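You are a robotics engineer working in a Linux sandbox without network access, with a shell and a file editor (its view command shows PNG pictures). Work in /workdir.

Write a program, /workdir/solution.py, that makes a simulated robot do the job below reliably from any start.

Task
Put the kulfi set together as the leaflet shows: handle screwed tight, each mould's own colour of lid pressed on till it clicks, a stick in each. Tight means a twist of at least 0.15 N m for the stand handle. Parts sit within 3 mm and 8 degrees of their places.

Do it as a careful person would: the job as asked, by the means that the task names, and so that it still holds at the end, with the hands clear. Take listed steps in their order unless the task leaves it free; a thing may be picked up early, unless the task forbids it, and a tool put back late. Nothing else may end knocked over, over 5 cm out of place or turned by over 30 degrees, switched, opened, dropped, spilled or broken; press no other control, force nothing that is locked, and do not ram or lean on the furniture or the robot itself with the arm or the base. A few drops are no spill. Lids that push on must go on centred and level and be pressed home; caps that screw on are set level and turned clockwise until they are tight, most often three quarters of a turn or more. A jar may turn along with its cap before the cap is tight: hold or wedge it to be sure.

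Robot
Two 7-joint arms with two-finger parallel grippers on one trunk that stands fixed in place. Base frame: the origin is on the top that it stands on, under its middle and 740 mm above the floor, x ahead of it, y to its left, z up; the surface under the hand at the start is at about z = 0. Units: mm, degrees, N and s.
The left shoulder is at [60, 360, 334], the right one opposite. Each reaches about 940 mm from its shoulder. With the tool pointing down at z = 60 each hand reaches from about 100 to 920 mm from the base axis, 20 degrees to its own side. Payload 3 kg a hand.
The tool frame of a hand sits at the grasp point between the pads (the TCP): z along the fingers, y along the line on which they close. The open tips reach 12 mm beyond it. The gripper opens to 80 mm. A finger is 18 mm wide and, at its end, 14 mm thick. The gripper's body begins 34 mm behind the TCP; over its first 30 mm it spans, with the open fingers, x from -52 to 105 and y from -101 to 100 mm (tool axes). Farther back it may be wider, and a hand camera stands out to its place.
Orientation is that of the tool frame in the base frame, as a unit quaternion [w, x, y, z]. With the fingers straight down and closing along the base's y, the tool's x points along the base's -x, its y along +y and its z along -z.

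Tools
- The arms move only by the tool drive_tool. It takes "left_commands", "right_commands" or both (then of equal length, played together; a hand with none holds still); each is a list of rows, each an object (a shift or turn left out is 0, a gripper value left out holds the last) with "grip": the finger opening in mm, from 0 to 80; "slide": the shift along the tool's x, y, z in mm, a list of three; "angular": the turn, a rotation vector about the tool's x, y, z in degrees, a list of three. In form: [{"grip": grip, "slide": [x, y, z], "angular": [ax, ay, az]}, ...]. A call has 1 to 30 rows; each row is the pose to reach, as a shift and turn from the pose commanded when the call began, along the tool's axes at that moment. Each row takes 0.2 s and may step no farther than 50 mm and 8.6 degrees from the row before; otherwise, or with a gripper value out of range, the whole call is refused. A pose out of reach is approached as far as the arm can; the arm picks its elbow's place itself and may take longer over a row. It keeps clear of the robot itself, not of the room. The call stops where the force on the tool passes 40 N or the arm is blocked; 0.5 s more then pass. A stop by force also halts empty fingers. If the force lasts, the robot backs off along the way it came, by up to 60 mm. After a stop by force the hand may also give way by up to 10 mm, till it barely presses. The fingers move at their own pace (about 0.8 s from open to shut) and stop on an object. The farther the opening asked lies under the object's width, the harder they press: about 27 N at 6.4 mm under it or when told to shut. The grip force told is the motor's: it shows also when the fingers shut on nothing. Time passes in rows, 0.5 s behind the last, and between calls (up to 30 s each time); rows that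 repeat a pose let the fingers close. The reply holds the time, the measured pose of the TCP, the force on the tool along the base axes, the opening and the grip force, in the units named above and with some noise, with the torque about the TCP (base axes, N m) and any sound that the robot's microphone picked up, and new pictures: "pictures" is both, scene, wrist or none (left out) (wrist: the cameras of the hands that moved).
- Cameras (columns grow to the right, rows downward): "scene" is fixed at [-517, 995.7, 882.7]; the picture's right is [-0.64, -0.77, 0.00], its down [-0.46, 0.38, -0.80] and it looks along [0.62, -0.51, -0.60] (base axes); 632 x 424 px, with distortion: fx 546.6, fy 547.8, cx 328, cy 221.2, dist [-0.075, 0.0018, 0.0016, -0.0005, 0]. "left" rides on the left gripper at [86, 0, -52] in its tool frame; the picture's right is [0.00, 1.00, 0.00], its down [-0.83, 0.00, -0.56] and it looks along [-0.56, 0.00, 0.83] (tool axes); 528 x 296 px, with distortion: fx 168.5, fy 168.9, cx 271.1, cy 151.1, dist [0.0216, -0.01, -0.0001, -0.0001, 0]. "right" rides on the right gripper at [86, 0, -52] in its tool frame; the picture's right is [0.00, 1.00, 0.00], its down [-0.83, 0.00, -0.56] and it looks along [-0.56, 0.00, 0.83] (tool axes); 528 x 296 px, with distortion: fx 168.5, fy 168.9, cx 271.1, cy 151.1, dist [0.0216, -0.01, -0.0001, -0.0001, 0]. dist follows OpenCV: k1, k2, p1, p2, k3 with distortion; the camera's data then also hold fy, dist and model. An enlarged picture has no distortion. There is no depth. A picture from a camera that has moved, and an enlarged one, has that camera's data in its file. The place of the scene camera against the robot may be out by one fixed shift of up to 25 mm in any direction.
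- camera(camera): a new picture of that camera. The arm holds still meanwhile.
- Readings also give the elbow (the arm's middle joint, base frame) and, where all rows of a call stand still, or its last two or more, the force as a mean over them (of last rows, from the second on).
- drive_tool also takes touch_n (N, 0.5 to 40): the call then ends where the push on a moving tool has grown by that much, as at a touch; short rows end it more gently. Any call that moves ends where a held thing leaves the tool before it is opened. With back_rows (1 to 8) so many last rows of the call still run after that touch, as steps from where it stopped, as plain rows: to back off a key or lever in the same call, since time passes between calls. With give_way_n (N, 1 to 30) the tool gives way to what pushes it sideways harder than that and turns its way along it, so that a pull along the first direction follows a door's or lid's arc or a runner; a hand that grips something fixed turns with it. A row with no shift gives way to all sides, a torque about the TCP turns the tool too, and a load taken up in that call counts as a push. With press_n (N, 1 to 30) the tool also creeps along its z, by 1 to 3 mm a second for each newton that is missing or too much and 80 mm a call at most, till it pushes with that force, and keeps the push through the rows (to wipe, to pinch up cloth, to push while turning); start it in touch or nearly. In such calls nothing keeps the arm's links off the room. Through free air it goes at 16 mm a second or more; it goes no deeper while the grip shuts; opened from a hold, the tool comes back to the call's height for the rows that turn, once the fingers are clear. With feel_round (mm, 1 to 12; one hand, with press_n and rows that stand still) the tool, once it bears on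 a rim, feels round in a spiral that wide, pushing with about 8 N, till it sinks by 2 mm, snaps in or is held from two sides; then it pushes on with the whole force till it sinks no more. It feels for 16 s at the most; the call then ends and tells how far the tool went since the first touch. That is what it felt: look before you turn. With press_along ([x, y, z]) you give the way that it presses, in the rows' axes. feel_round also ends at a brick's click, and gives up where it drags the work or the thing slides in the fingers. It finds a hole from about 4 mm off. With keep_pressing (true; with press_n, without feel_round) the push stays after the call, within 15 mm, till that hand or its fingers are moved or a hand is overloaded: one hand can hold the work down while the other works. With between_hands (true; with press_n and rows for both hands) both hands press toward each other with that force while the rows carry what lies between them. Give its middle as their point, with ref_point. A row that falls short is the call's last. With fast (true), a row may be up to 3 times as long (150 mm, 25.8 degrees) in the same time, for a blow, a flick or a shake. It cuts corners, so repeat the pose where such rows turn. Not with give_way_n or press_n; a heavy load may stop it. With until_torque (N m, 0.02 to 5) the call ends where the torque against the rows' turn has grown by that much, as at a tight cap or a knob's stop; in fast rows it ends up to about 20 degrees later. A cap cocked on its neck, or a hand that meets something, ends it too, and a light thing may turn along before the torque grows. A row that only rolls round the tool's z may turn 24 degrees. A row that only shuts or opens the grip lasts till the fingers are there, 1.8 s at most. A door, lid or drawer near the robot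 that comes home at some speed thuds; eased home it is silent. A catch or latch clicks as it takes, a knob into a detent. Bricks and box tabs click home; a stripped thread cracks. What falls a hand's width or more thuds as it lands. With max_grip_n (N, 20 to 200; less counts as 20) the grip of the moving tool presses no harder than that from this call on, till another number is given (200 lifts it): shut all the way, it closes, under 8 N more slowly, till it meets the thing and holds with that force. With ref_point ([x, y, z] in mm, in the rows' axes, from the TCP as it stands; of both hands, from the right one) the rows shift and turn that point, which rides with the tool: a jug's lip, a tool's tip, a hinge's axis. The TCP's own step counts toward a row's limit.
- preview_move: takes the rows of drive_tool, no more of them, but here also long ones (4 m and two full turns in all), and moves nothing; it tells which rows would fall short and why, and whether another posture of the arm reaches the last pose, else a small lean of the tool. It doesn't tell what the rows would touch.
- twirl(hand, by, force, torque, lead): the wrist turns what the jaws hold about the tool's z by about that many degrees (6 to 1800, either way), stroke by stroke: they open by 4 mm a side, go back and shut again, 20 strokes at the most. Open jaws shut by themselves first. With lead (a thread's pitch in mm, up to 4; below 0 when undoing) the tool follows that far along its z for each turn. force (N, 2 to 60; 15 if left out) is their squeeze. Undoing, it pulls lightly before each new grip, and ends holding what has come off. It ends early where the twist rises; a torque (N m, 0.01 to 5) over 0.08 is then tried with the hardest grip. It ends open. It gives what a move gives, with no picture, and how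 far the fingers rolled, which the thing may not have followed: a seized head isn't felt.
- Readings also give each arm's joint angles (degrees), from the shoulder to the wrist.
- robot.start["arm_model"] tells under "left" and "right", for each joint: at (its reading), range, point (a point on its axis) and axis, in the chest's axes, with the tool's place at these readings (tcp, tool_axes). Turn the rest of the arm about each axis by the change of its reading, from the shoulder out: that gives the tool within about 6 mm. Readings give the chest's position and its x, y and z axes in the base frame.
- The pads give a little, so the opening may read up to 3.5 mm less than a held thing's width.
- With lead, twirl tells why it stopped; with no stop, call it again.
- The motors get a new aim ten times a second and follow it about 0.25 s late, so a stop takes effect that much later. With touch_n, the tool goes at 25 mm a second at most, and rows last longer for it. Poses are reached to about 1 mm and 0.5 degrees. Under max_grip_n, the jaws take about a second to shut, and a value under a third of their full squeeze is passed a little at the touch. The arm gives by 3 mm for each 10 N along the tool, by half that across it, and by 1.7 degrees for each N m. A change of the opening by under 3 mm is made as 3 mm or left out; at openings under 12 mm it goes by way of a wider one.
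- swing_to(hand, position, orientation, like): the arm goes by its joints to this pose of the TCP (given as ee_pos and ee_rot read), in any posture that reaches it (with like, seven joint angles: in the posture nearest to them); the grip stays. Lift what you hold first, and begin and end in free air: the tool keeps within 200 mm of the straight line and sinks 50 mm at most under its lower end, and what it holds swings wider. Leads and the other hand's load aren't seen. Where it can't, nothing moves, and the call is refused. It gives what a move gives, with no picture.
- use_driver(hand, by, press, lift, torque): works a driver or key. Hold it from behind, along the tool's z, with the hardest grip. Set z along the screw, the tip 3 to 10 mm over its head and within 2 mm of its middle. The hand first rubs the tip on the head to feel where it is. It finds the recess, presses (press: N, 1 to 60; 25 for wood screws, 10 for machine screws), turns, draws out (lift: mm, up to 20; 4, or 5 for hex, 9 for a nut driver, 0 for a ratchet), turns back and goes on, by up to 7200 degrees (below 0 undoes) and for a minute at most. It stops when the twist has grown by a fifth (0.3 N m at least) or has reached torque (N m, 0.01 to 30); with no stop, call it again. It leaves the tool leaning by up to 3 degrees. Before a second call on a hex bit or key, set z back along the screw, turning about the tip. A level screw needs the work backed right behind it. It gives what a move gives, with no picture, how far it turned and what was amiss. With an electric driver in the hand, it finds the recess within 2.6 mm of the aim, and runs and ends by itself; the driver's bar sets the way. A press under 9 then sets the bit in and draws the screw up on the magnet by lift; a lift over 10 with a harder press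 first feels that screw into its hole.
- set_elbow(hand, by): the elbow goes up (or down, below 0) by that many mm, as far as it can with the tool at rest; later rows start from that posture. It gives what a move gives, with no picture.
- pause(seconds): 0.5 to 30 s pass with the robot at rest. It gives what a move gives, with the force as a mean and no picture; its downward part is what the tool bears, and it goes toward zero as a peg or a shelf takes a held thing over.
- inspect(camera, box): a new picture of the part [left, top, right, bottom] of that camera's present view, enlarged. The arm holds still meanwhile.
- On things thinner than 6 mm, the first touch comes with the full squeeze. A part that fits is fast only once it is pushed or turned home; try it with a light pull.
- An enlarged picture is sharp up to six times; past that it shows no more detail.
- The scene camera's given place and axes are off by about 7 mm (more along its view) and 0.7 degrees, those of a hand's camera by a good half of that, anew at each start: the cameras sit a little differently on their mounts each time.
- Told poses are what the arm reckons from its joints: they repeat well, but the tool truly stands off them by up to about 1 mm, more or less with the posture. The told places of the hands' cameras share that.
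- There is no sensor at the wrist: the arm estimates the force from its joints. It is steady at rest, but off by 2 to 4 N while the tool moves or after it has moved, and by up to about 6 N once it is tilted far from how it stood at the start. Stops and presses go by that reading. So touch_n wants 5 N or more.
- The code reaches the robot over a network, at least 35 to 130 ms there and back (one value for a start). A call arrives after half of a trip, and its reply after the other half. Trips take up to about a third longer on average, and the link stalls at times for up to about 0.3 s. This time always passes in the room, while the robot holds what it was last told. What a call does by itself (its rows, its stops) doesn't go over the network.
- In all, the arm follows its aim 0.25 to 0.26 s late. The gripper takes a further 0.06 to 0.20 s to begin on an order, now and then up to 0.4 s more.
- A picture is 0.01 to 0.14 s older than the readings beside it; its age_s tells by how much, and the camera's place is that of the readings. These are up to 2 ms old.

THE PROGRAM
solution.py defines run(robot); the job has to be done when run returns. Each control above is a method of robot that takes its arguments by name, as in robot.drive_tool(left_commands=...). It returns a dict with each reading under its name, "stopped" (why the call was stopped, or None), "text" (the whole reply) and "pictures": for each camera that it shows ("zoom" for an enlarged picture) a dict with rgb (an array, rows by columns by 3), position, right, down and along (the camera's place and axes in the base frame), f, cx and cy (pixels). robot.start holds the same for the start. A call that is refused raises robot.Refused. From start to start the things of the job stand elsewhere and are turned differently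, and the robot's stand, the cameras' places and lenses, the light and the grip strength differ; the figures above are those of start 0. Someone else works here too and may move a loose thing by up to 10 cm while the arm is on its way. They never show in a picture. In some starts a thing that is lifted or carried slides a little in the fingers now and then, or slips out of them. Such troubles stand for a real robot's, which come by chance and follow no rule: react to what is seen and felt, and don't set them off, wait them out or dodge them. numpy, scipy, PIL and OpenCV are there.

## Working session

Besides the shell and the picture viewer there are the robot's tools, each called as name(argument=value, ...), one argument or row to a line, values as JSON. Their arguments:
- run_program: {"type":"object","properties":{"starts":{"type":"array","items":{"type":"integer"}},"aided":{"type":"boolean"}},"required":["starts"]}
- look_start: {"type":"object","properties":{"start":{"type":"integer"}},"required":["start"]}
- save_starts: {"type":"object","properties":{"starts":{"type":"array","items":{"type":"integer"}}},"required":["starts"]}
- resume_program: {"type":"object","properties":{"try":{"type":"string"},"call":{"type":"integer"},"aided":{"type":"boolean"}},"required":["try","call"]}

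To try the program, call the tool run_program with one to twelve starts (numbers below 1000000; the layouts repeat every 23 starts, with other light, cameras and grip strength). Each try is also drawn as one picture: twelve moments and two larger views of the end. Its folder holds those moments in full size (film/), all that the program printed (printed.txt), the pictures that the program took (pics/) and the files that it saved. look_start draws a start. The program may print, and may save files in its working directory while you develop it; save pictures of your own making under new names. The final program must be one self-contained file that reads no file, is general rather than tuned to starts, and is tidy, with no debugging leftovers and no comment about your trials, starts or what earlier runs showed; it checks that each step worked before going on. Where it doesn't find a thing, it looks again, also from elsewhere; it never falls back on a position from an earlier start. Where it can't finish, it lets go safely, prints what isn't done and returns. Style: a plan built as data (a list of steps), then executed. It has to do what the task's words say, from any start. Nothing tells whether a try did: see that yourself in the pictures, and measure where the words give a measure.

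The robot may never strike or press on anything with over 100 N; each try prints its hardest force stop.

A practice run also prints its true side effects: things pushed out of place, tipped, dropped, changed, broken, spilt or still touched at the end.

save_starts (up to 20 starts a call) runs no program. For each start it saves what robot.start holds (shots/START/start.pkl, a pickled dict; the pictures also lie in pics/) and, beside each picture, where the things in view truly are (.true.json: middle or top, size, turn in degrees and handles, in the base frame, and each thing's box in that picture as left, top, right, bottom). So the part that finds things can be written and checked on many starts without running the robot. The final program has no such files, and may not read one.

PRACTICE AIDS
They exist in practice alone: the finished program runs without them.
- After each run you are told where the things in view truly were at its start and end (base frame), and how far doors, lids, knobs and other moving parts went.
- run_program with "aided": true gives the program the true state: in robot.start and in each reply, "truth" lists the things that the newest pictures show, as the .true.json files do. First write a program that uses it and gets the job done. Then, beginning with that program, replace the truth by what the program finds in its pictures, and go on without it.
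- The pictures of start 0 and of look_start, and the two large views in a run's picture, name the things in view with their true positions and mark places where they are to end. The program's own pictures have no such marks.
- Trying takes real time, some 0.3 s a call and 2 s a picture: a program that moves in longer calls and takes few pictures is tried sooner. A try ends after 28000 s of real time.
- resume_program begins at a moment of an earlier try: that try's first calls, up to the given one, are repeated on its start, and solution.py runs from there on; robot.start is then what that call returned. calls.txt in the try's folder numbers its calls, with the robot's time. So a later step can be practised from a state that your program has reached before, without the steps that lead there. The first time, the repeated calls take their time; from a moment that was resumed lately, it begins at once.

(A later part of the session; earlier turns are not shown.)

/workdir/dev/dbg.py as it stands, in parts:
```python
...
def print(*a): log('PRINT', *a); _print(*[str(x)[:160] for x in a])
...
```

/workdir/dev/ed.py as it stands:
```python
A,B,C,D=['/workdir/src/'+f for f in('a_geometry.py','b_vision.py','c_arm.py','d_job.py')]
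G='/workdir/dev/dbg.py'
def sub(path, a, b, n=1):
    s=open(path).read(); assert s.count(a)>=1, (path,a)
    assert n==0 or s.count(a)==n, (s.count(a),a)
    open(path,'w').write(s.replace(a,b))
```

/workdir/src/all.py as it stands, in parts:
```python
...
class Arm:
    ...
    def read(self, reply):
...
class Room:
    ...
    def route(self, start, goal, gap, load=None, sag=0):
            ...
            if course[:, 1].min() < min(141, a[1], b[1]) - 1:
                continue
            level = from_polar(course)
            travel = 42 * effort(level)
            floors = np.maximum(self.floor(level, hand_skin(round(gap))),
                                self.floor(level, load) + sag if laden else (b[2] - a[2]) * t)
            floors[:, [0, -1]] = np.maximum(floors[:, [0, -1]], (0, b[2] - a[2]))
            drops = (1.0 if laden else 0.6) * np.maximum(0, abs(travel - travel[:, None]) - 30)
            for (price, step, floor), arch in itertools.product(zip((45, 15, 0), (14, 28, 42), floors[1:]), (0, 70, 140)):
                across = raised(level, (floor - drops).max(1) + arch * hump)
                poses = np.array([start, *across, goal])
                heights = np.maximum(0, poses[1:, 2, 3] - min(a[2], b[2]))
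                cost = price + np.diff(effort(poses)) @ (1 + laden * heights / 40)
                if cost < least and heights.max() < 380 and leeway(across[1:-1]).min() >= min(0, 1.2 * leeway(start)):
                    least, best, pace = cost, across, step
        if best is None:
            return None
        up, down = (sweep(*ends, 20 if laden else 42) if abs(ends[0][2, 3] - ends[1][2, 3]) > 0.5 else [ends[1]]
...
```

View /workdir/runs/032_start25/film.png

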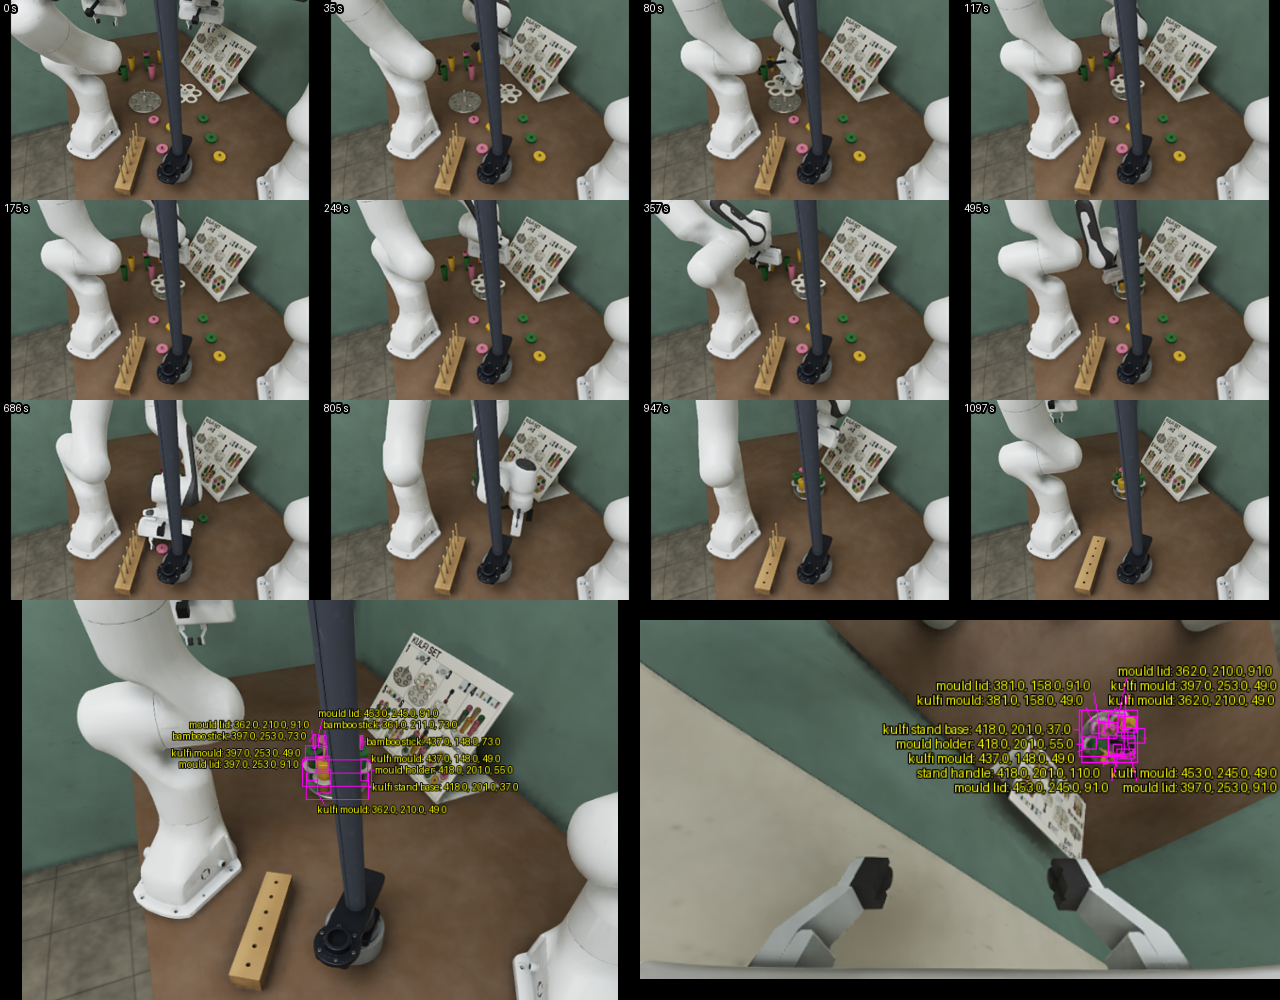

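```bash
cd /workdir && dev/lg 032_start25 530 660 230; grep -n "take_stock" runs/032_start25/log.txt | cut -c1-330
```

```text
533 #328 stop row 12: z 25.5 F [1.1, -4.2, 0.3] gap 25.2
533 descend 0.5
536 take_hold pink lid [290 91 10] lean 0 gap 12.5 moves 0
541 go [-32 379 108 -58 0 0] cost 4.7 e652
541 fit51 #335 pink lid q=0.81 d=[-0.3 0.5 0.8] [-0.1 -1.9 0 ] 
541 fit52 #336 pink mould q=0.80 d=[0.6 -0.6 0.2] [0 0 0.] 
547 #339 stop row 13: z 108.8 F [1.5, -0.5, 1.5] gap 12.5
547 descend 1.5
548 #340 stop row 5: ['heard: snap'] z 108.0 F [-0.1, -2.2, -1.1] gap 12.5
551 STEP #342 press a green lid on mould 2 cpu 33
555 go [-75 454 25 -9 0 0] cost 184.0 e604
556 fit53 #347 green lid q=0.05 d=[-1.6 11.8 0 ] [0 0 -0.] 
556 PRINT press a green lid on mould 2: the green lid is not where it was
562 go [-62 340 320 -70 0 20] cost 0.0 e609
567 go [-62 340 320 0 0 35] cost 0.0 e632
572 go [-40 400 320 0 0 15] cost 0.0 e660
575 go [5 340 320 0 0 38] cost 0.0 e658
578 go [30 400 320 0 0 15] cost 0.0 e651
581 go [70 340 320 0 0 35] cost 0.0 e641
583 check_stock 2 missing {('lid', 'green'): 1} l-(662,-2) bw(-48,150) bw(418,201) lp(57,81) ly(105,-129) ly(174,90) lg(276,-21)
593 go [-73 391 148 31 0 0] cost 0.5 e637
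595 go [-71 389 148 0 0 0] cost 0.1 e645
598 go [-70 394 148 -52 0 0] cost 0.5 e652
602 go [-70 412 148 -127 0 0] cost 1.5 e653
602 fit54 #382 green lid q=0.63 d=[1.1 1.4 -4.6] [12.7 1.4 0 ] 
602 fit55 #382 green lid q=0.65 d=[0.4 0.2 -2.3] [8.2 5.9 0 ] 
602 fit56 #382 green lid q=0.22 d=[1.3 -1.1 4.6] [3.3 6.9 0 ] 
602 fit57 #382 green lid q=0.37 d=[0.4 0.6 -4.9] [3.7 -12.2 0 ] 
602 fit58 #382 green lid q=0.21 d=[0 -1.6 3.5] [7 6.2 0 ] 
602 identify0 green lid [188 -23 15] lean 14 4 views -> green lid [187 -24 10] lean 0
613 go [-24 387 159 0 0 0] cost 5.1 e642
613 fit59 #385 holder q=0.74 d=[0 -0.7 0 ] [0 0 0.] 
613 STEP #385 press a green lid on mould 2 cpu 43
618 go [-72 404 25 18 0 0] cost 4.4 e613
619 fit60 #389 green lid q=0.76 d=[0.1 -0.2 -0.1] [0 0 -0.] 
624 #391 stop row 12: z 25.2 F [-1.8, -2.0, -0.9] gap 26.2
624 descend 0.3
626 take_hold green lid [187 -24 10] lean 0 gap 13.2 moves 0
633 go [-29 432 108 -13 0 0] cost 4.1 e637
633 fit61 #398 green lid q=0.74 d=[-0.5 0.2 1 ] [-0.1 -1.8 0 ] 
633 fit62 #399 green mould q=0.77 d=[0.1 0.1 0.1] [0 0 -0.] 
639 #402 stop row 13: z 109.0 F [0.0, -2.4, -0.7] gap 13.2
639 descend 1.8
641 #403 stop row 8: ['heard: snap'] z 107.6 F [0.5, -1.0, 0.8] gap 13.2
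643 STEP #405 press a yellow lid on mould 3 cpu 44
649 go [-85 491 25 -11 0 0] cost 184.1 e594
650 fit63 #410 yellow lid q=0.82 d=[1.3 1.5 0 ] [0 0 0.] 
655 descend 0.3
657 take_hold yellow lid [106 -127 10] lean 0 gap 13.0 moves 0
9:25   take_stock 0 missing {} l-(653,1) bw(-48,153) bw(282,270) my(657,354) my(507,465) mg(543,384) mp(471,324) lg(273,-15) lg(177,-75) ly(171,93) mg(408,453) lp(180,177) ly(102,-123) lp(54,84) mp(603,417) hw(420,114) hb(453,510)
22:50   take_stock 1 missing {} l-(662,-2) bw(-48,150) bw(285,267) lp(57,81) ly(105,-129) ly(174,90) lp(186,177) my(666,354) my(516,465) lg(276,-21) lg(180,-78) hw(426,114) mg(414,453) mp(477,324) mg(552,387) hb(459,513) mp(621,417)
```

```bash
cd /workdir && dev/lg 032_start33 1090 1344 190
```

```text
1096 descend 10.7
1099 fit103 #677 stick q=0.61 d=[-0.1 0.2 0 ] [-0.1 -1.5 0 ] 
1099 STEP #677 put a stick in lid 4 cpu 72
1099 preview short: row 20 (row 20: the arm would meet the robot's body; short by 11.0 mm and 3.0 degrees; another posture of the arm reaches the last pose)
1109 go [-108 203 109 54 0 45] cost 195.3 e660
1110 fit104 #683 block q=0.81 d=[1.3 1.1 0 ] [0 0 0.] 
1117 descend -1.0
1120 take_hold stick [-1 168 68] lean 0 gap 5.3 moves 0
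1134 go [-8 440 116 -10 0 45] cost 5.5 rise 18.5 e612
1134 fit105 #692 pink lid q=0.93 d=[-0.5 -0.7 0 ] [0 0 -0.] 
1144 descend 18.6
1146 fit106 #699 stick q=0.60 d=[-0.1 0 0 ] [-0.9 -1.4 0 ] 
1146 STEP #699 put a stick in lid 5 cpu 74
1146 preview short: row 21 (row 21: the arm would meet the robot's body; short by 20.0 mm and 6.0 degrees; no clear posture reaches the last pose from here; it does with the tool turned by [
1155 go [-104 170 109 -125 0 -54] cost 197.3 e613
1156 fit107 #705 block q=0.93 d=[-1.5 -3 0 ] [0 0 -0.3] 
1163 descend -1.1
1166 take_hold stick [18 192 68] lean 0 gap 5.3 moves 0
1171 #712 stop row 16: the held thing left the tool z 135.0 F [-1.6, 1.6, -0.1] gap 0.0
1171 PRINT put a stick in lid 5: the arm stopped: stopped in row 16 (left hand): the held thing left the tool
1179 go [-62 340 320 -70 0 20] cost 0.0 e647
1184 go [-62 340 320 0 0 35] cost 0.0 e660
1187 go [-40 400 320 0 0 15] cost 0.0 e661
1190 go [5 340 320 0 0 38] cost 0.0 e659
1192 go [30 400 320 0 0 15] cost 0.0 e655
1196 go [70 340 320 0 0 35] cost 0.0 e646
1198 check_stock 4 missing {('stick', 'wood'): 1} l-(611,-50) bw(-12,151) bw(442,283)
1214 go [-118 259 141 -41 0 30] cost 6.9 e621
1214 fit108 #741 block q=0.60 d=[-0.2 0.8 0.3] [0 0 0.2] 
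1226 go [-27 265 129 24 0 30] cost 3.0 rise 2.0 e658
1228 go [-37 268 129 -16 0 30] cost 2.6 e657
1231 go [-43 254 129 -41 0 30] cost 2.9 e657
1231 fit109 #751 stick q=0.70 d=[-1.7 -3.3 -3.4] [0.5 -0.3 0 ] 
1231 fit110 #751 stick q=0.67 d=[2.1 -1.1 0.1] [-0.3 0.1 0 ] 
1231 fit111 #751 stick q=0.54 d=[3.2 -2.8 0.3] [0.9 1.6 0 ] 
1231 fit112 #751 stick q=0.49 d=[-0.3 0.8 0.7] [-0.3 0.2 0 ] 
1231 fit113 #751 stick q=0.34 d=[-0.1 0.6 -1.6] [-0.5 0 0 ] 
1231 identify2 stick [241 241 8] lean 90 3 views -> stick [244 242 3] lean 90
1238 go [-11 386 160 0 0 0] cost 5.4 rise 5.7 e659
1238 fit114 #754 holder q=0.83 d=[0.1 0 -0.3] [0 0 0.] 
1238 STEP #754 put a stick in lid 5 cpu 83
1242 go [-31 224 3 42 0 27] cost 53.2 rise 12.4 e651
1247 fit115 #758 stick q=0.73 d=[0.6 0.3 0.8] [0 0 -0.1] 
1250 descend -1.1
1253 take_hold stick [245 242 4] lean 90 gap 4.6 moves 1
1259 go [-45 364 15 0 0 27] cost 2.5 rise 0.3 e603
1264 descend 0.4
1266 set_down stick [312 108 3] lean 90
1269 go [-45 398 3 0 0 36] cost 14.1 rise 12.7 e584
1269 fit116 #772 stick q=0.77 d=[-0.2 -0.6 0.4] [0 0 -0.] 
1272 descend -0.8
1276 take_hold stick [312 107 3] lean 90 gap 4.8 moves 0
1283 go [-2 385 115 -46 0 -54] cost 6.6 rise 18.1 e652
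1283 fit117 #780 green lid q=0.66 d=[-0.2 1.1 -0.2] [0 0 -0.] 
1293 descend 18.5
1295 fit118 #787 stick q=0.62 d=[-1 -0.7 -0.1] [4.3 3 0 ] 
1295 STEP #787 put a stick in lid 6 cpu 86
1306 go [-99 141 109 24 0 54] cost 194.6 e622
1307 fit119 #792 block q=1.00 d=[-0.6 -0.1 -0.1] [0 0 -0.1] 
1314 descend -0.9
1317 take_hold stick [38 220 68] lean 0 gap 5.3 moves 0
1327 go [-7 343 115 97 0 54] cost 8.3 rise 11.4 e658
1327 fit120 #801 yellow lid q=0.00 d=[0 0 -0.] [0 0 0.] 
1327 fit121 #802 holder q=0.68 d=[0.9 0.2 0 ] [0 0 -0.] 
1338 descend 11.3
1340 fit122 #809 stick q=0.53 d=[-1.4 0.2 0.1] [0.5 -0.3 0 ] 
1340 STEP #809 take the hand clear cpu 87
1344 go [30 400 320 0 0 15] cost 0.0 e660
1344 PRINT The kulfi set is put together.
```

```bash
cd /workdir && awk 'length>120{print FILENAME": "FNR": "length}' src/[a-d]_*.py; python3 - <<'E'
import re,ast,collections
s=open('src/all.py').read(); t=ast.parse(s)
names=set()
for n in ast.walk(t):
    if isinstance(n,(ast.FunctionDef,ast.ClassDef)): names.add(n.name)
    if isinstance(n,ast.Name) and isinstance(n.ctx,ast.Store): names.add(n.id)
    if isinstance(n,ast.Attribute) and isinstance(n.ctx,ast.Store): names.add(n.attr)
    if isinstance(n,ast.arg): names.add(n.arg)
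    if isinstance(n,ast.alias): names.add(n.name.split('.')[0])
c=collections.Counter(re.findall(r'\w+',s))
print([n for n in names if c[n]<2])
E
python3 -m pyflakes src/all.py 2>&1 | head; dev/lg 032_start33 680 790 170
```

```text
src/c_arm.py: 269: 122
['run', '__str__']
python3.13: No module named pyflakes
680 fit65 #425 pink lid q=0.87 d=[1 1 0.2] [0 0 0.] 
686 descend -1.6
688 take_hold pink lid [76 88 10] lean 0 gap 44.2 moves 1
690 fit66 #431 pink lid q=0.82 d=[-0.1 0.4 -0.1] [0 0.9 0 ] 
696 #433 stop row 24: the held thing left the tool z 48.5 F [-1.0, -0.6, 1.7] gap 32.2
696 PRINT press a pink lid on mould 4: the arm stopped: stopped in row 24 (left hand): the held thing left the tool
703 go [-62 340 320 -70 0 20] cost 0.0 e594
710 go [-62 340 320 0 0 35] cost 0.0 e660
713 go [-40 400 320 0 0 15] cost 0.0 e661
716 go [5 340 320 0 0 38] cost 0.0 e659
718 go [30 400 320 0 0 15] cost 0.0 e656
721 go [70 340 320 0 0 35] cost 0.0 e649
723 check_stock 2 missing {('lid', 'pink'): 1} l-(611,-50) bw(-12,156) bw(442,282) ly(210,6) lg(111,-3)
732 go [-50 370 157 31 0 0] cost 0.5 e643
735 go [-49 369 157 0 0 0] cost 0.1 e648
738 go [-47 373 157 -52 0 0] cost 0.5 e654
741 go [-47 390 157 -127 0 0] cost 1.5 e656
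741 fit67 #470 pink lid q=0.18 d=[1.7 0.2 -1.6] [-8.5 6.1 0 ] 
741 fit68 #470 pink lid q=0.29 d=[0 -0.3 2.7] [-4.7 -1.1 0 ] 
741 fit69 #470 pink lid q=0.37 d=[-0.1 -1.1 2.6] [10.9 -1 0 ] 
741 fit70 #470 pink lid q=0.70 d=[0.1 -1 -4.1] [17 5 -0.] 
741 fit71 #470 pink lid q=0.22 d=[1.5 -1.5 3.7] [6.5 6.3 0 ] 
741 fit72 #470 pink lid q=0.23 d=[0 0 -3.2] [4.4 -4.4 0 ] 
741 fit73 #470 pink lid q=0.20 d=[0.8 0 3.7] [1.2 8.4 0 ] 
741 fit74 #470 pink lid q=0.17 d=[-1.1 -0.1 -1.8] [3.3 3.9 0 ] 
741 fit75 #470 pink lid q=0.13 d=[0.4 -1.8 3.2] [7.7 8.5 0 ] 
741 identify0 pink lid [311 72 25] lean 65 4 views -> pink lid [313 59 10] lean 0
753 go [-12 386 160 0 0 0] cost 5.1 e658
753 fit76 #473 holder q=0.82 d=[0.2 0.6 0.1] [0 0 0.2] 
753 STEP #473 press a pink lid on mould 4 cpu 49
758 go [-50 393 25 -13 0 0] cost 4.0 e637
760 fit77 #477 pink lid q=0.79 d=[0.4 -0.6 0.3] [0 0 -0.] 
765 descend 0.0
767 take_hold pink lid [314 58 10] lean 0 gap 13.1 moves 0
772 go [-8 439 109 -10 0 0] cost 4.1 e650
772 fit78 #485 pink lid q=0.60 d=[-0.5 0.1 1.5] [0 1.7 0 ] 
772 fit79 #486 pink mould q=0.84 d=[0.2 -0.3 0 ] [0.1 0 0 ] 
778 #489 stop row 13: z 108.5 F [-0.6, 0.2, 0.8] gap 13.1
778 descend 1.2
781 #490 stop row 11: ['heard: snap'] z 106.7 F [-0.2, 1.1, 1.5] gap 12.9
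783 STEP #492 press a green lid on mould 5 cpu 50
```

```bash
cd /workdir && python3 - <<'E'
import sys; sys.path.insert(0,'dev')
from ed import *
sub(C,"""            for (price, step, floor), arch in itertools.product(zip((45, 15, 0), (14, 28, 42), floors[1:]), (0, 70, 140)):
""","""            clearances = zip((45, 15, 0), (14, 28, 42), floors[1:])
            for (price, step, floor), arch in itertools.product(clearances, (0, 70, 140)):
""")
E
dev/build 99
```

```text
1773 src/all.py
```

run_program(
  starts=[24,26,27,28,29,30,31,35],
  aided=false,
)

```text
start 24: the program ran to its end; ended at 1033 s after 600 calls; force stops 0; side effects: none; picture: runs/033_start24/film.png
truly, at the start (base frame, mm): kulfi stand base middle [237.0, 322.0, 37.0], turned -124.0 degrees; mould holder middle [455.0, 429.0, 11.0], turned -89.0 degrees; kulfi mould middle [319.0, 512.0, 43.0], turned -126.0 degrees; kulfi mould middle [250.0, 499.0, 43.0], turned -89.0 degrees; bamboo stick middle [149.0, 102.0, 67.0], turned -100.0 degrees; kulfi mould middle [174.0, 628.0, 43.0], turned -72.0 degrees; bamboo stick middle [143.0, 68.0, 67.0], turned -100.0 degrees; kulfi mould middle [275.0, 587.0, 43.0], turned -71.0 degrees; bamboo stick middle [137.0, 35.0, 67.0], turned -100.0 degrees; kulfi mould middle [383.0, 685.0, 43.0], turned -99.0 degrees; bamboo stick middle [131.0, 1.0, 67.0], turned -100.0 degrees; kulfi mould middle [266.0, 785.0, 43.0], turned -64.0 degrees; bamboo stick middle [126.0, -32.0, 67.0], turned -100.0 degrees; stand handle middle [55.0, 557.0, 44.0], turned -110.0 degrees; mould lid middle [272.0, 109.0, 10.0], turned -55.0 degrees; mould lid middle [360.0, 162.0, 10.0], turned -57.0 degrees
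truly, at the end (base frame, mm): kulfi stand base middle [419.0, 444.0, 37.0], turned -124.0 degrees; mould holder middle [419.0, 444.0, 55.0], turned -124.0 degrees; kulfi mould middle [395.0, 494.0, 49.0], turned -66.0 degrees; bamboo stick middle [388.0, 397.0, 73.0], turned -114.0 degrees; kulfi mould middle [363.0, 449.0, 49.0], turned -65.0 degrees; bamboo stick middle [362.0, 449.0, 73.0], turned 5.0 degrees; kulfi mould middle [388.0, 397.0, 49.0], turned 170.0 degrees; bamboo stick middle [395.0, 494.0, 73.0], turned 76.0 degrees; kulfi mould middle [443.0, 394.0, 49.0], turned -129.0 degrees; bamboo stick middle [443.0, 393.0, 73.0], turned -86.0 degrees; bamboo stick middle [475.0, 439.0, 73.0], turned -12.0 degrees; kulfi mould middle [451.0, 491.0, 49.0], turned 179.0 degrees; bamboo stick middle [451.0, 491.0, 73.0], turned 7.0 degrees; stand handle middle [419.0, 444.0, 110.0], turned -153.0 degrees; mould lid middle [443.0, 394.0, 91.0], turned -24.0 degrees; mould lid middle [363.0, 449.0, 91.0], turned -161.0 degrees
The kulfi set is put together.

start 26: the program ran to its end; ended at 1692 s after 985 calls; force stops 0; side effects: none; picture: runs/033_start26/film.png
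truly, at the start (base frame, mm): kulfi stand base middle [224.0, 332.0, 37.0], turned -98.0 degrees; mould holder middle [432.0, 311.0, 11.0], turned -78.0 degrees; bamboo stick middle [187.0, 133.0, 67.0], turned -96.0 degrees; kulfi mould middle [395.0, 600.0, 43.0], turned -128.0 degrees; bamboo stick middle [183.0, 99.0, 67.0], turned -96.0 degrees; kulfi mould middle [188.0, 647.0, 43.0], turned -105.0 degrees; bamboo stick middle [180.0, 65.0, 67.0], turned -96.0 degrees; kulfi mould middle [436.0, 679.0, 43.0], turned -57.0 degrees; bamboo stick middle [176.0, 31.0, 67.0], turned -96.0 degrees; kulfi mould middle [199.0, 735.0, 43.0], turned -74.0 degrees; bamboo stick middle [173.0, -3.0, 67.0], turned -96.0 degrees; kulfi mould middle [307.0, 643.0, 43.0], turned -58.0 degrees; bamboo stick middle [169.0, -37.0, 67.0], turned -96.0 degrees; mould lid middle [283.0, 199.0, 10.0], turned -96.0 degrees; mould lid middle [376.0, 110.0, 10.0], turned -86.0 degrees; mould lid middle [311.0, 134.0, 10.0], turned -97.0 degrees
truly, at the end (base frame, mm): kulfi stand base middle [410.0, 473.0, 37.0], turned -97.0 degrees; mould holder middle [410.0, 473.0, 55.0], turned -97.0 degrees; kulfi mould middle [418.0, 529.0, 49.0], turned -89.0 degrees; bamboo stick middle [359.0, 450.0, 73.0], turned -25.0 degrees; kulfi mould middle [365.0, 507.0, 49.0], turned -93.0 degrees; bamboo stick middle [366.0, 507.0, 73.0], turned 98.0 degrees; kulfi mould middle [462.0, 494.0, 49.0], turned -95.0 degrees; bamboo stick middle [418.0, 530.0, 73.0], turned 39.0 degrees; kulfi mould middle [402.0, 418.0, 49.0], turned -76.0 degrees; bamboo stick middle [402.0, 418.0, 73.0], turned -112.0 degrees; kulfi mould middle [455.0, 439.0, 49.0], turned -129.0 degrees; bamboo stick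 middle [455.0, 439.0, 73.0], turned -41.0 degrees; kulfi mould middle [358.0, 451.0, 49.0], turned -125.0 degrees; bamboo stick middle [462.0, 494.0, 73.0], turned -5.0 degrees; stand handle middle [410.0, 473.0, 110.0], turned -122.0 degrees; mould lid middle [418.0, 529.0, 91.0], turned -16.0 degrees
stand a pink mould in seat 1: the arm stopped: stopped in row 6 (left hand): the held thing left the tool; the commanded pose is now the measured one
stand a pink mould in seat 1: the arm stopped: fell short
stand a pink mould in seat 1: the arm could not look round
stand a green mould in seat 2: the arm stopped: stopped in row 14 (left hand): the held thing left the tool; the commanded pose is now the measured one
stand a yellow mould in seat 3: the arm stopped: stopped in row 11 (left hand): the held thing left the tool; the commanded pose is now the measured one
stand a yellow mould in seat 6: the yellow mould is not where it was
press a pink lid on mould 1: the arm stopped: stopped in row 7 (left hand): the held thing left the tool; the commanded pose is now the measured one
The kulfi set is put together.

start 27: the program ran to its end; ended at 1001 s after 589 calls; force stops 0; side effects: none; picture: runs/033_start27/film.png
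truly, at the start (base frame, mm): kulfi stand base middle [238.0, 339.0, 37.0], turned -108.0 degrees; mould holder middle [438.0, 338.0, 11.0], turned -85.0 degrees; kulfi mould middle [179.0, 505.0, 43.0], turned -80.0 degrees; bamboo stick middle [198.0, 131.0, 67.0], turned -110.0 degrees; kulfi mould middle [342.0, 595.0, 43.0], turned -66.0 degrees; bamboo stick middle [187.0, 99.0, 67.0], turned -110.0 degrees; kulfi mould middle [243.0, 527.0, 43.0], turned -61.0 degrees; bamboo stick middle [175.0, 67.0, 67.0], turned -110.0 degrees; kulfi mould middle [241.0, 647.0, 43.0], turned -62.0 degrees; bamboo stick middle [164.0, 35.0, 67.0], turned -110.0 degrees; bamboo stick middle [152.0, 3.0, 67.0], turned -110.0 degrees; kulfi mould middle [350.0, 747.0, 43.0], turned -68.0 degrees; bamboo stick middle [141.0, -29.0, 67.0], turned -110.0 degrees; mould lid middle [303.0, 188.0, 10.0], turned -102.0 degrees; mould lid middle [416.0, 146.0, 10.0], turned -68.0 degrees; mould lid middle [279.0, 45.0, 10.0], turned -86.0 degrees
truly, at the end (base frame, mm): kulfi stand base middle [426.0, 484.0, 37.0], turned -107.0 degrees; mould holder middle [426.0, 484.0, 55.0], turned -108.0 degrees; kulfi mould middle [443.0, 537.0, 49.0], turned -43.0 degrees; bamboo stick middle [371.0, 471.0, 73.0], turned -26.0 degrees; kulfi mould middle [387.0, 525.0, 49.0], turned -77.0 degrees; bamboo stick middle [387.0, 524.0, 73.0], turned 93.0 degrees; kulfi mould middle [370.0, 472.0, 49.0], turned -19.0 degrees; bamboo stick middle [442.0, 537.0, 73.0], turned 19.0 degrees; kulfi mould middle [408.0, 431.0, 49.0], turned -170.0 degrees; bamboo stick middle [480.0, 495.0, 73.0], turned -17.0 degrees; kulfi mould middle [463.0, 442.0, 49.0], turned -173.0 degrees; bamboo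 stick middle [408.0, 431.0, 73.0], turned 36.0 degrees; bamboo stick middle [463.0, 442.0, 73.0], turned -63.0 degrees; stand handle middle [426.0, 484.0, 110.0], turned -111.0 degrees; mould lid middle [443.0, 537.0, 91.0], turned -38.0 degrees; mould lid middle [387.0, 525.0, 91.0], turned 66.0 degrees
The kulfi set is put together.

start 28: the program ran to its end; ended at 1237 s after 680 calls; force stops 0; side effects: none; picture: runs/033_start28/film.png
truly, at the start (base frame, mm): kulfi stand base middle [237.0, 359.0, 37.0], turned -72.0 degrees; mould holder middle [443.0, 253.0, 11.0], turned -87.0 degrees; kulfi mould middle [313.0, 525.0, 43.0], turned -119.0 degrees; bamboo stick middle [165.0, 138.0, 67.0], turned -81.0 degrees; kulfi mould middle [435.0, 536.0, 43.0], turned -78.0 degrees; bamboo stick middle [170.0, 104.0, 67.0], turned -81.0 degrees; kulfi mould middle [264.0, 638.0, 43.0], turned -71.0 degrees; bamboo stick middle [176.0, 71.0, 67.0], turned -81.0 degrees; kulfi mould middle [390.0, 669.0, 43.0], turned -89.0 degrees; bamboo stick middle [181.0, 37.0, 67.0], turned -81.0 degrees; kulfi mould middle [222.0, 774.0, 43.0], turned -119.0 degrees; bamboo stick middle [187.0, 4.0, 67.0], turned -81.0 degrees; kulfi mould middle [378.0, 744.0, 43.0], turned -51.0 degrees; bamboo stick middle [192.0, -30.0, 67.0], turned -81.0 degrees; mould lid middle [275.0, 134.0, 10.0], turned -71.0 degrees; mould lid middle [392.0, 107.0, 10.0], turned -84.0 degrees
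truly, at the end (base frame, mm): kulfi stand base middle [407.0, 262.0, 37.0], turned -70.0 degrees; mould holder middle [407.0, 261.0, 55.0], turned -10.0 degrees; kulfi mould middle [426.0, 210.0, 49.0], turned -175.0 degrees; bamboo stick middle [371.0, 219.0, 73.0], turned -106.0 degrees; kulfi mould middle [352.0, 272.0, 49.0], turned 115.0 degrees; bamboo stick middle [351.0, 272.0, 73.0], turned -21.0 degrees; kulfi mould middle [371.0, 219.0, 49.0], turned 162.0 degrees; bamboo stick middle [388.0, 314.0, 73.0], turned 71.0 degrees; kulfi mould middle [387.0, 314.0, 49.0], turned -73.0 degrees; bamboo stick middle [425.0, 210.0, 73.0], turned -84.0 degrees; kulfi mould middle [461.0, 252.0, 49.0], turned -147.0 degrees; bamboo stick middle [461.0, 252.0, 73.0], turned -16.0 degrees; kulfi mould middle [443.0, 305.0, 49.0], turned -179.0 degrees; bamboo stick middle [443.0, 305.0, 73.0], turned 33.0 degrees; stand handle middle [407.0, 262.0, 110.0], turned 162.0 degrees; mould lid middle [387.0, 314.0, 91.0], turned 83.0 degrees
stand a yellow mould in seat 6: the arm stopped: stopped in row 6 (left hand): the held thing left the tool; the commanded pose is now the measured one
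The kulfi set is put together.

start 29: the simulator could not run this start; take another

start 30: the program ran to its end; ended at 1081 s after 624 calls; force stops 0; side effects: none; picture: runs/033_start30/film.png
truly, at the start (base frame, mm): kulfi stand base middle [229.0, 226.0, 37.0], turned -89.0 degrees; mould holder middle [423.0, 321.0, 11.0], turned -88.0 degrees; kulfi mould middle [226.0, 361.0, 43.0], turned -83.0 degrees; kulfi mould middle [376.0, 510.0, 43.0], turned -90.0 degrees; kulfi mould middle [300.0, 436.0, 43.0], turned -69.0 degrees; kulfi mould middle [292.0, 549.0, 43.0], turned -112.0 degrees; bamboo stick middle [145.0, -63.0, 67.0], turned -79.0 degrees; bamboo stick middle [151.0, -96.0, 67.0], turned -79.0 degrees; kulfi mould middle [212.0, 623.0, 43.0], turned -72.0 degrees; bamboo stick middle [158.0, -130.0, 67.0], turned -79.0 degrees; stand handle middle [182.0, 542.0, 44.0], turned -97.0 degrees; mould lid middle [227.0, 37.0, 10.0], turned -93.0 degrees; mould lid middle [415.0, 40.0, 10.0], turned -74.0 degrees; mould lid middle [270.0, -58.0, 10.0], turned -82.0 degrees; mould lid middle [255.0, -189.0, 10.0], turned -89.0 degrees; mould lid middle [381.0, -57.0, 10.0], turned -65.0 degrees
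truly, at the end (base frame, mm): kulfi stand base middle [405.0, 191.0, 37.0], turned -86.0 degrees; mould holder middle [405.0, 191.0, 55.0], turned -147.0 degrees; kulfi mould middle [401.0, 248.0, 49.0], turned -122.0 degrees; bamboo stick middle [358.0, 160.0, 73.0], turned 54.0 degrees; kulfi mould middle [455.0, 167.0, 49.0], turned -88.0 degrees; bamboo stick middle [354.0, 216.0, 73.0], turned -20.0 degrees; kulfi mould middle [358.0, 161.0, 49.0], turned -162.0 degrees; bamboo stick middle [401.0, 248.0, 73.0], turned -54.0 degrees; kulfi mould middle [408.0, 136.0, 49.0], turned -175.0 degrees; bamboo stick middle [452.0, 223.0, 73.0], turned 41.0 degrees; kulfi mould middle [354.0, 217.0, 49.0], turned 15.0 degrees; bamboo stick middle [455.0, 167.0, 73.0], turned -12.0 degrees; kulfi mould middle [451.0, 223.0, 49.0], turned -87.0 degrees; bamboo stick middle [407.0, 136.0, 73.0], turned -53.0 degrees; stand handle middle [405.0, 191.0, 110.0], turned -116.0 degrees; mould lid middle [401.0, 248.0, 91.0], turned 92.0 degrees
put a stick in lid 5: the fingers missed the stick
The kulfi set is put together.

start 31: the program ran to its end; ended at 2497 s after 1419 calls; force stops 0; side effects: none; picture: runs/033_start31/film.png
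truly, at the start (base frame, mm): kulfi stand base middle [228.0, 145.0, 37.0], turned -86.0 degrees; mould holder middle [429.0, 165.0, 11.0], turned -83.0 degrees; kulfi mould middle [389.0, 305.0, 43.0], turned -73.0 degrees; kulfi mould middle [298.0, 332.0, 43.0], turned -67.0 degrees; kulfi mould middle [280.0, 422.0, 43.0], turned -97.0 degrees; bamboo stick middle [132.0, -151.0, 67.0], turned -64.0 degrees; kulfi mould middle [461.0, 430.0, 43.0], turned -51.0 degrees; bamboo stick middle [147.0, -181.0, 67.0], turned -64.0 degrees; kulfi mould middle [245.0, 536.0, 43.0], turned -53.0 degrees; bamboo stick middle [162.0, -212.0, 67.0], turned -64.0 degrees; kulfi mould middle [369.0, 549.0, 43.0], turned -94.0 degrees; bamboo stick middle [177.0, -243.0, 67.0], turned -64.0 degrees; stand handle middle [185.0, 466.0, 44.0], turned -123.0 degrees; mould lid middle [353.0, 1.0, 10.0], turned -84.0 degrees; mould lid middle [428.0, 8.0, 10.0], turned -105.0 degrees; mould lid middle [307.0, -98.0, 10.0], turned -76.0 degrees
truly, at the end (base frame, mm): kulfi stand base middle [201.0, -2.0, 37.0], turned -83.0 degrees; mould holder middle [201.0, -2.0, 55.0], turned -83.0 degrees; kulfi mould middle [194.0, 54.0, 49.0], turned -12.0 degrees; bamboo stick middle [103.0, -90.0, 67.0], turned -64.0 degrees; kulfi mould middle [150.0, 20.0, 49.0], turned 162.0 degrees; bamboo stick middle [118.0, -120.0, 67.0], turned -64.0 degrees; kulfi mould middle [429.0, 513.0, 43.0], turned 1.0 degrees; bamboo stick middle [132.0, -151.0, 67.0], turned -64.0 degrees; kulfi mould middle [208.0, -57.0, 49.0], turned 179.0 degrees; bamboo stick middle [147.0, -181.0, 67.0], turned -64.0 degrees; kulfi mould middle [252.0, -24.0, 49.0], turned -88.0 degrees; bamboo stick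 middle [162.0, -212.0, 67.0], turned -64.0 degrees; kulfi mould middle [246.0, 32.0, 49.0], turned 159.0 degrees; bamboo stick middle [177.0, -243.0, 67.0], turned -64.0 degrees; stand handle middle [201.0, -2.0, 110.0], turned -166.0 degrees; mould lid middle [353.0, 1.0, 10.0], turned -84.0 degrees
stand a yellow mould in seat 6: there is no way there
stand a yellow mould in seat 6: the yellow mould cannot be brought to its place
stand a yellow mould in seat 6: the arm stopped: stopped in row 1 (left hand): the held thing left the tool; the commanded pose is now the measured one
stand a yellow mould in seat 6: the arm stopped: stopped in row 10 (left hand): the held thing left the tool; the commanded pose is now the measured one
stand a yellow mould in seat 6: the arm stopped: stopped in row 12 (left hand): the held thing left the tool; the commanded pose is now the measured one
stand a yellow mould in seat 6: the arm stopped: stopped in row 4 (left hand): the held thing left the tool; the commanded pose is now the measured one
stand a yellow mould in seat 6: the yellow mould cannot be brought to its place
stand a yellow mould in seat 6: the yellow mould cannot be brought to its place
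Not done: stand a yellow mould in seat 6; press a pink lid on mould 1; press a green lid on mould 2; press a yellow lid on mould 3; press a pink lid on mould 4;

start 35: the program ran to its end; ended at 1170 s after 693 calls; force stops 0; side effects: none; picture: runs/033_start35/film.png
truly, at the start (base frame, mm): kulfi stand base middle [263.0, 397.0, 37.0], turned -83.0 degrees; mould holder middle [456.0, 383.0, 11.0], turned -89.0 degrees; bamboo stick middle [90.0, 109.0, 67.0], turned -70.0 degrees; kulfi mould middle [375.0, 524.0, 43.0], turned -110.0 degrees; bamboo stick middle [102.0, 77.0, 67.0], turned -70.0 degrees; kulfi mould middle [271.0, 638.0, 43.0], turned -119.0 degrees; bamboo stick middle [114.0, 45.0, 67.0], turned -70.0 degrees; kulfi mould middle [299.0, 542.0, 43.0], turned -76.0 degrees; bamboo stick middle [125.0, 13.0, 67.0], turned -70.0 degrees; kulfi mould middle [281.0, 719.0, 43.0], turned -107.0 degrees; bamboo stick middle [137.0, -19.0, 67.0], turned -70.0 degrees; kulfi mould middle [351.0, 615.0, 43.0], turned -52.0 degrees; bamboo stick middle [149.0, -50.0, 67.0], turned -70.0 degrees; mould lid middle [173.0, 202.0, 10.0], turned -64.0 degrees; mould lid middle [307.0, 247.0, 10.0], turned -79.0 degrees; mould lid middle [283.0, 173.0, 10.0], turned -63.0 degrees
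truly, at the end (base frame, mm): kulfi stand base middle [441.0, 421.0, 37.0], turned -91.0 degrees; mould holder middle [441.0, 421.0, 55.0], turned -91.0 degrees; kulfi mould middle [442.0, 476.0, 49.0], turned -69.0 degrees; bamboo stick middle [392.0, 395.0, 73.0], turned -111.0 degrees; kulfi mould middle [392.0, 450.0, 49.0], turned -82.0 degrees; bamboo stick middle [392.0, 450.0, 73.0], turned 18.0 degrees; kulfi mould middle [392.0, 395.0, 49.0], turned 101.0 degrees; bamboo stick middle [442.0, 476.0, 73.0], turned 112.0 degrees; kulfi mould middle [440.0, 366.0, 49.0], turned -142.0 degrees; bamboo stick middle [490.0, 447.0, 73.0], turned 1.0 degrees; kulfi mould middle [488.0, 392.0, 49.0], turned -144.0 degrees; bamboo stick middle [439.0, 366.0, 73.0], turned -60.0 degrees; kulfi mould middle [491.0, 448.0, 49.0], turned -19.0 degrees; bamboo stick middle [488.0, 392.0, 73.0], turned 2.0 degrees; stand handle middle [441.0, 421.0, 110.0], turned -172.0 degrees; mould lid middle [442.0, 476.0, 91.0], turned 25.0 degrees
seat the holder on the base: the holder is not where it was
The kulfi set is put together.
```

```bash
cd /workdir; grep -n "work_spot\|take_stock\|STEP\|set_down" runs/033_start31/log.txt | cut -c1-260 | head -40
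```

```text
1:0 STEP #0 lift the right arm out of the way cpu 0
2:5 STEP #2 find the parts cpu 0
9:26   take_stock 0 missing {} l-(718,147) bw(141,-162) bw(225,147) mp(456,429) mp(384,306) lp(351,3) ly(306,-93) hb(183,465) my(366,546) lg(381,-69) lg(426,12) my(276,423) ly(360,-192) mg(240,534) mg(294,333) hw(426,165) lp(273,-258)
10:26 STEP #21 calibrate the camera cpu 1
22:53   take_stock 1 missing {} l-(721,147) bw(141,-159) bw(225,144) lp(354,3) mp(459,432) ly(309,-96) mp(387,306) ly(363,-195) lg(429,9) lg(384,-69) my(366,549) hb(186,465) my(279,423) mg(243,534) hw(429,168) mg(297,333) lp(276,-270)
23:53 STEP #36 slide the base clear of the arm cpu 9
26:63 STEP #39 seat the holder on the base cpu 15
39:99 STEP #64 slide the stand into easy reach cpu 18
42:101   work_spot [198.   0.   0.] [] leaflet 350
49:124 STEP #82 start the handle on its stud cpu 20
58:153   set_down handle [339 648  44] lean 0
71:191 STEP #119 screw the handle tight cpu 22
109:367 STEP #201 stand a pink mould in seat 1 cpu 26
120:402 STEP #220 stand a green mould in seat 2 cpu 28
131:438 STEP #240 stand a yellow mould in seat 3 cpu 30
142:473 STEP #260 stand a pink mould in seat 4 cpu 31
153:506 STEP #280 stand a green mould in seat 5 cpu 32
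164:545 STEP #302 stand a yellow mould in seat 6 cpu 34
176:602 STEP #329 stand a yellow mould in seat 6 cpu 51
185:630   set_down yellow mould [447 459  42] lean 0
194:654   set_down yellow mould [447 459  42] lean 0
203:678   set_down yellow mould [447 459  42] lean 0
212:702   set_down yellow mould [447 459  42] lean 0
221:727   set_down yellow mould [447 459  42] lean 0
230:751   set_down yellow mould [447 459  43] lean 0
239:775   set_down yellow mould [447 459  42] lean 0
248:799   set_down yellow mould [447 459  42] lean 0
257:823   set_down yellow mould [447 459  42] lean 0
266:848   set_down yellow mould [447 459  42] lean 0
275:872   set_down yellow mould [447 459  43] lean 0
284:895   set_down yellow mould [447 459  42] lean 0
295:929 STEP #547 stand a yellow mould in seat 6 cpu 68
305:961   set_down yellow mould [447 459  42] lean 0
314:991   set_down yellow mould [447 459  42] lean 0
323:1018   set_down yellow mould [447 459  42] lean 0
332:1046   set_down yellow mould [447 459  42] lean 0
341:1075   set_down yellow mould [447 459  43] lean 0
350:1103   set_down yellow mould [447 459  42] lean 0
378:1186 STEP #696 stand a yellow mould in seat 6 cpu 177
387:1220   set_down yellow mould [447 459  42] lean 0
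```

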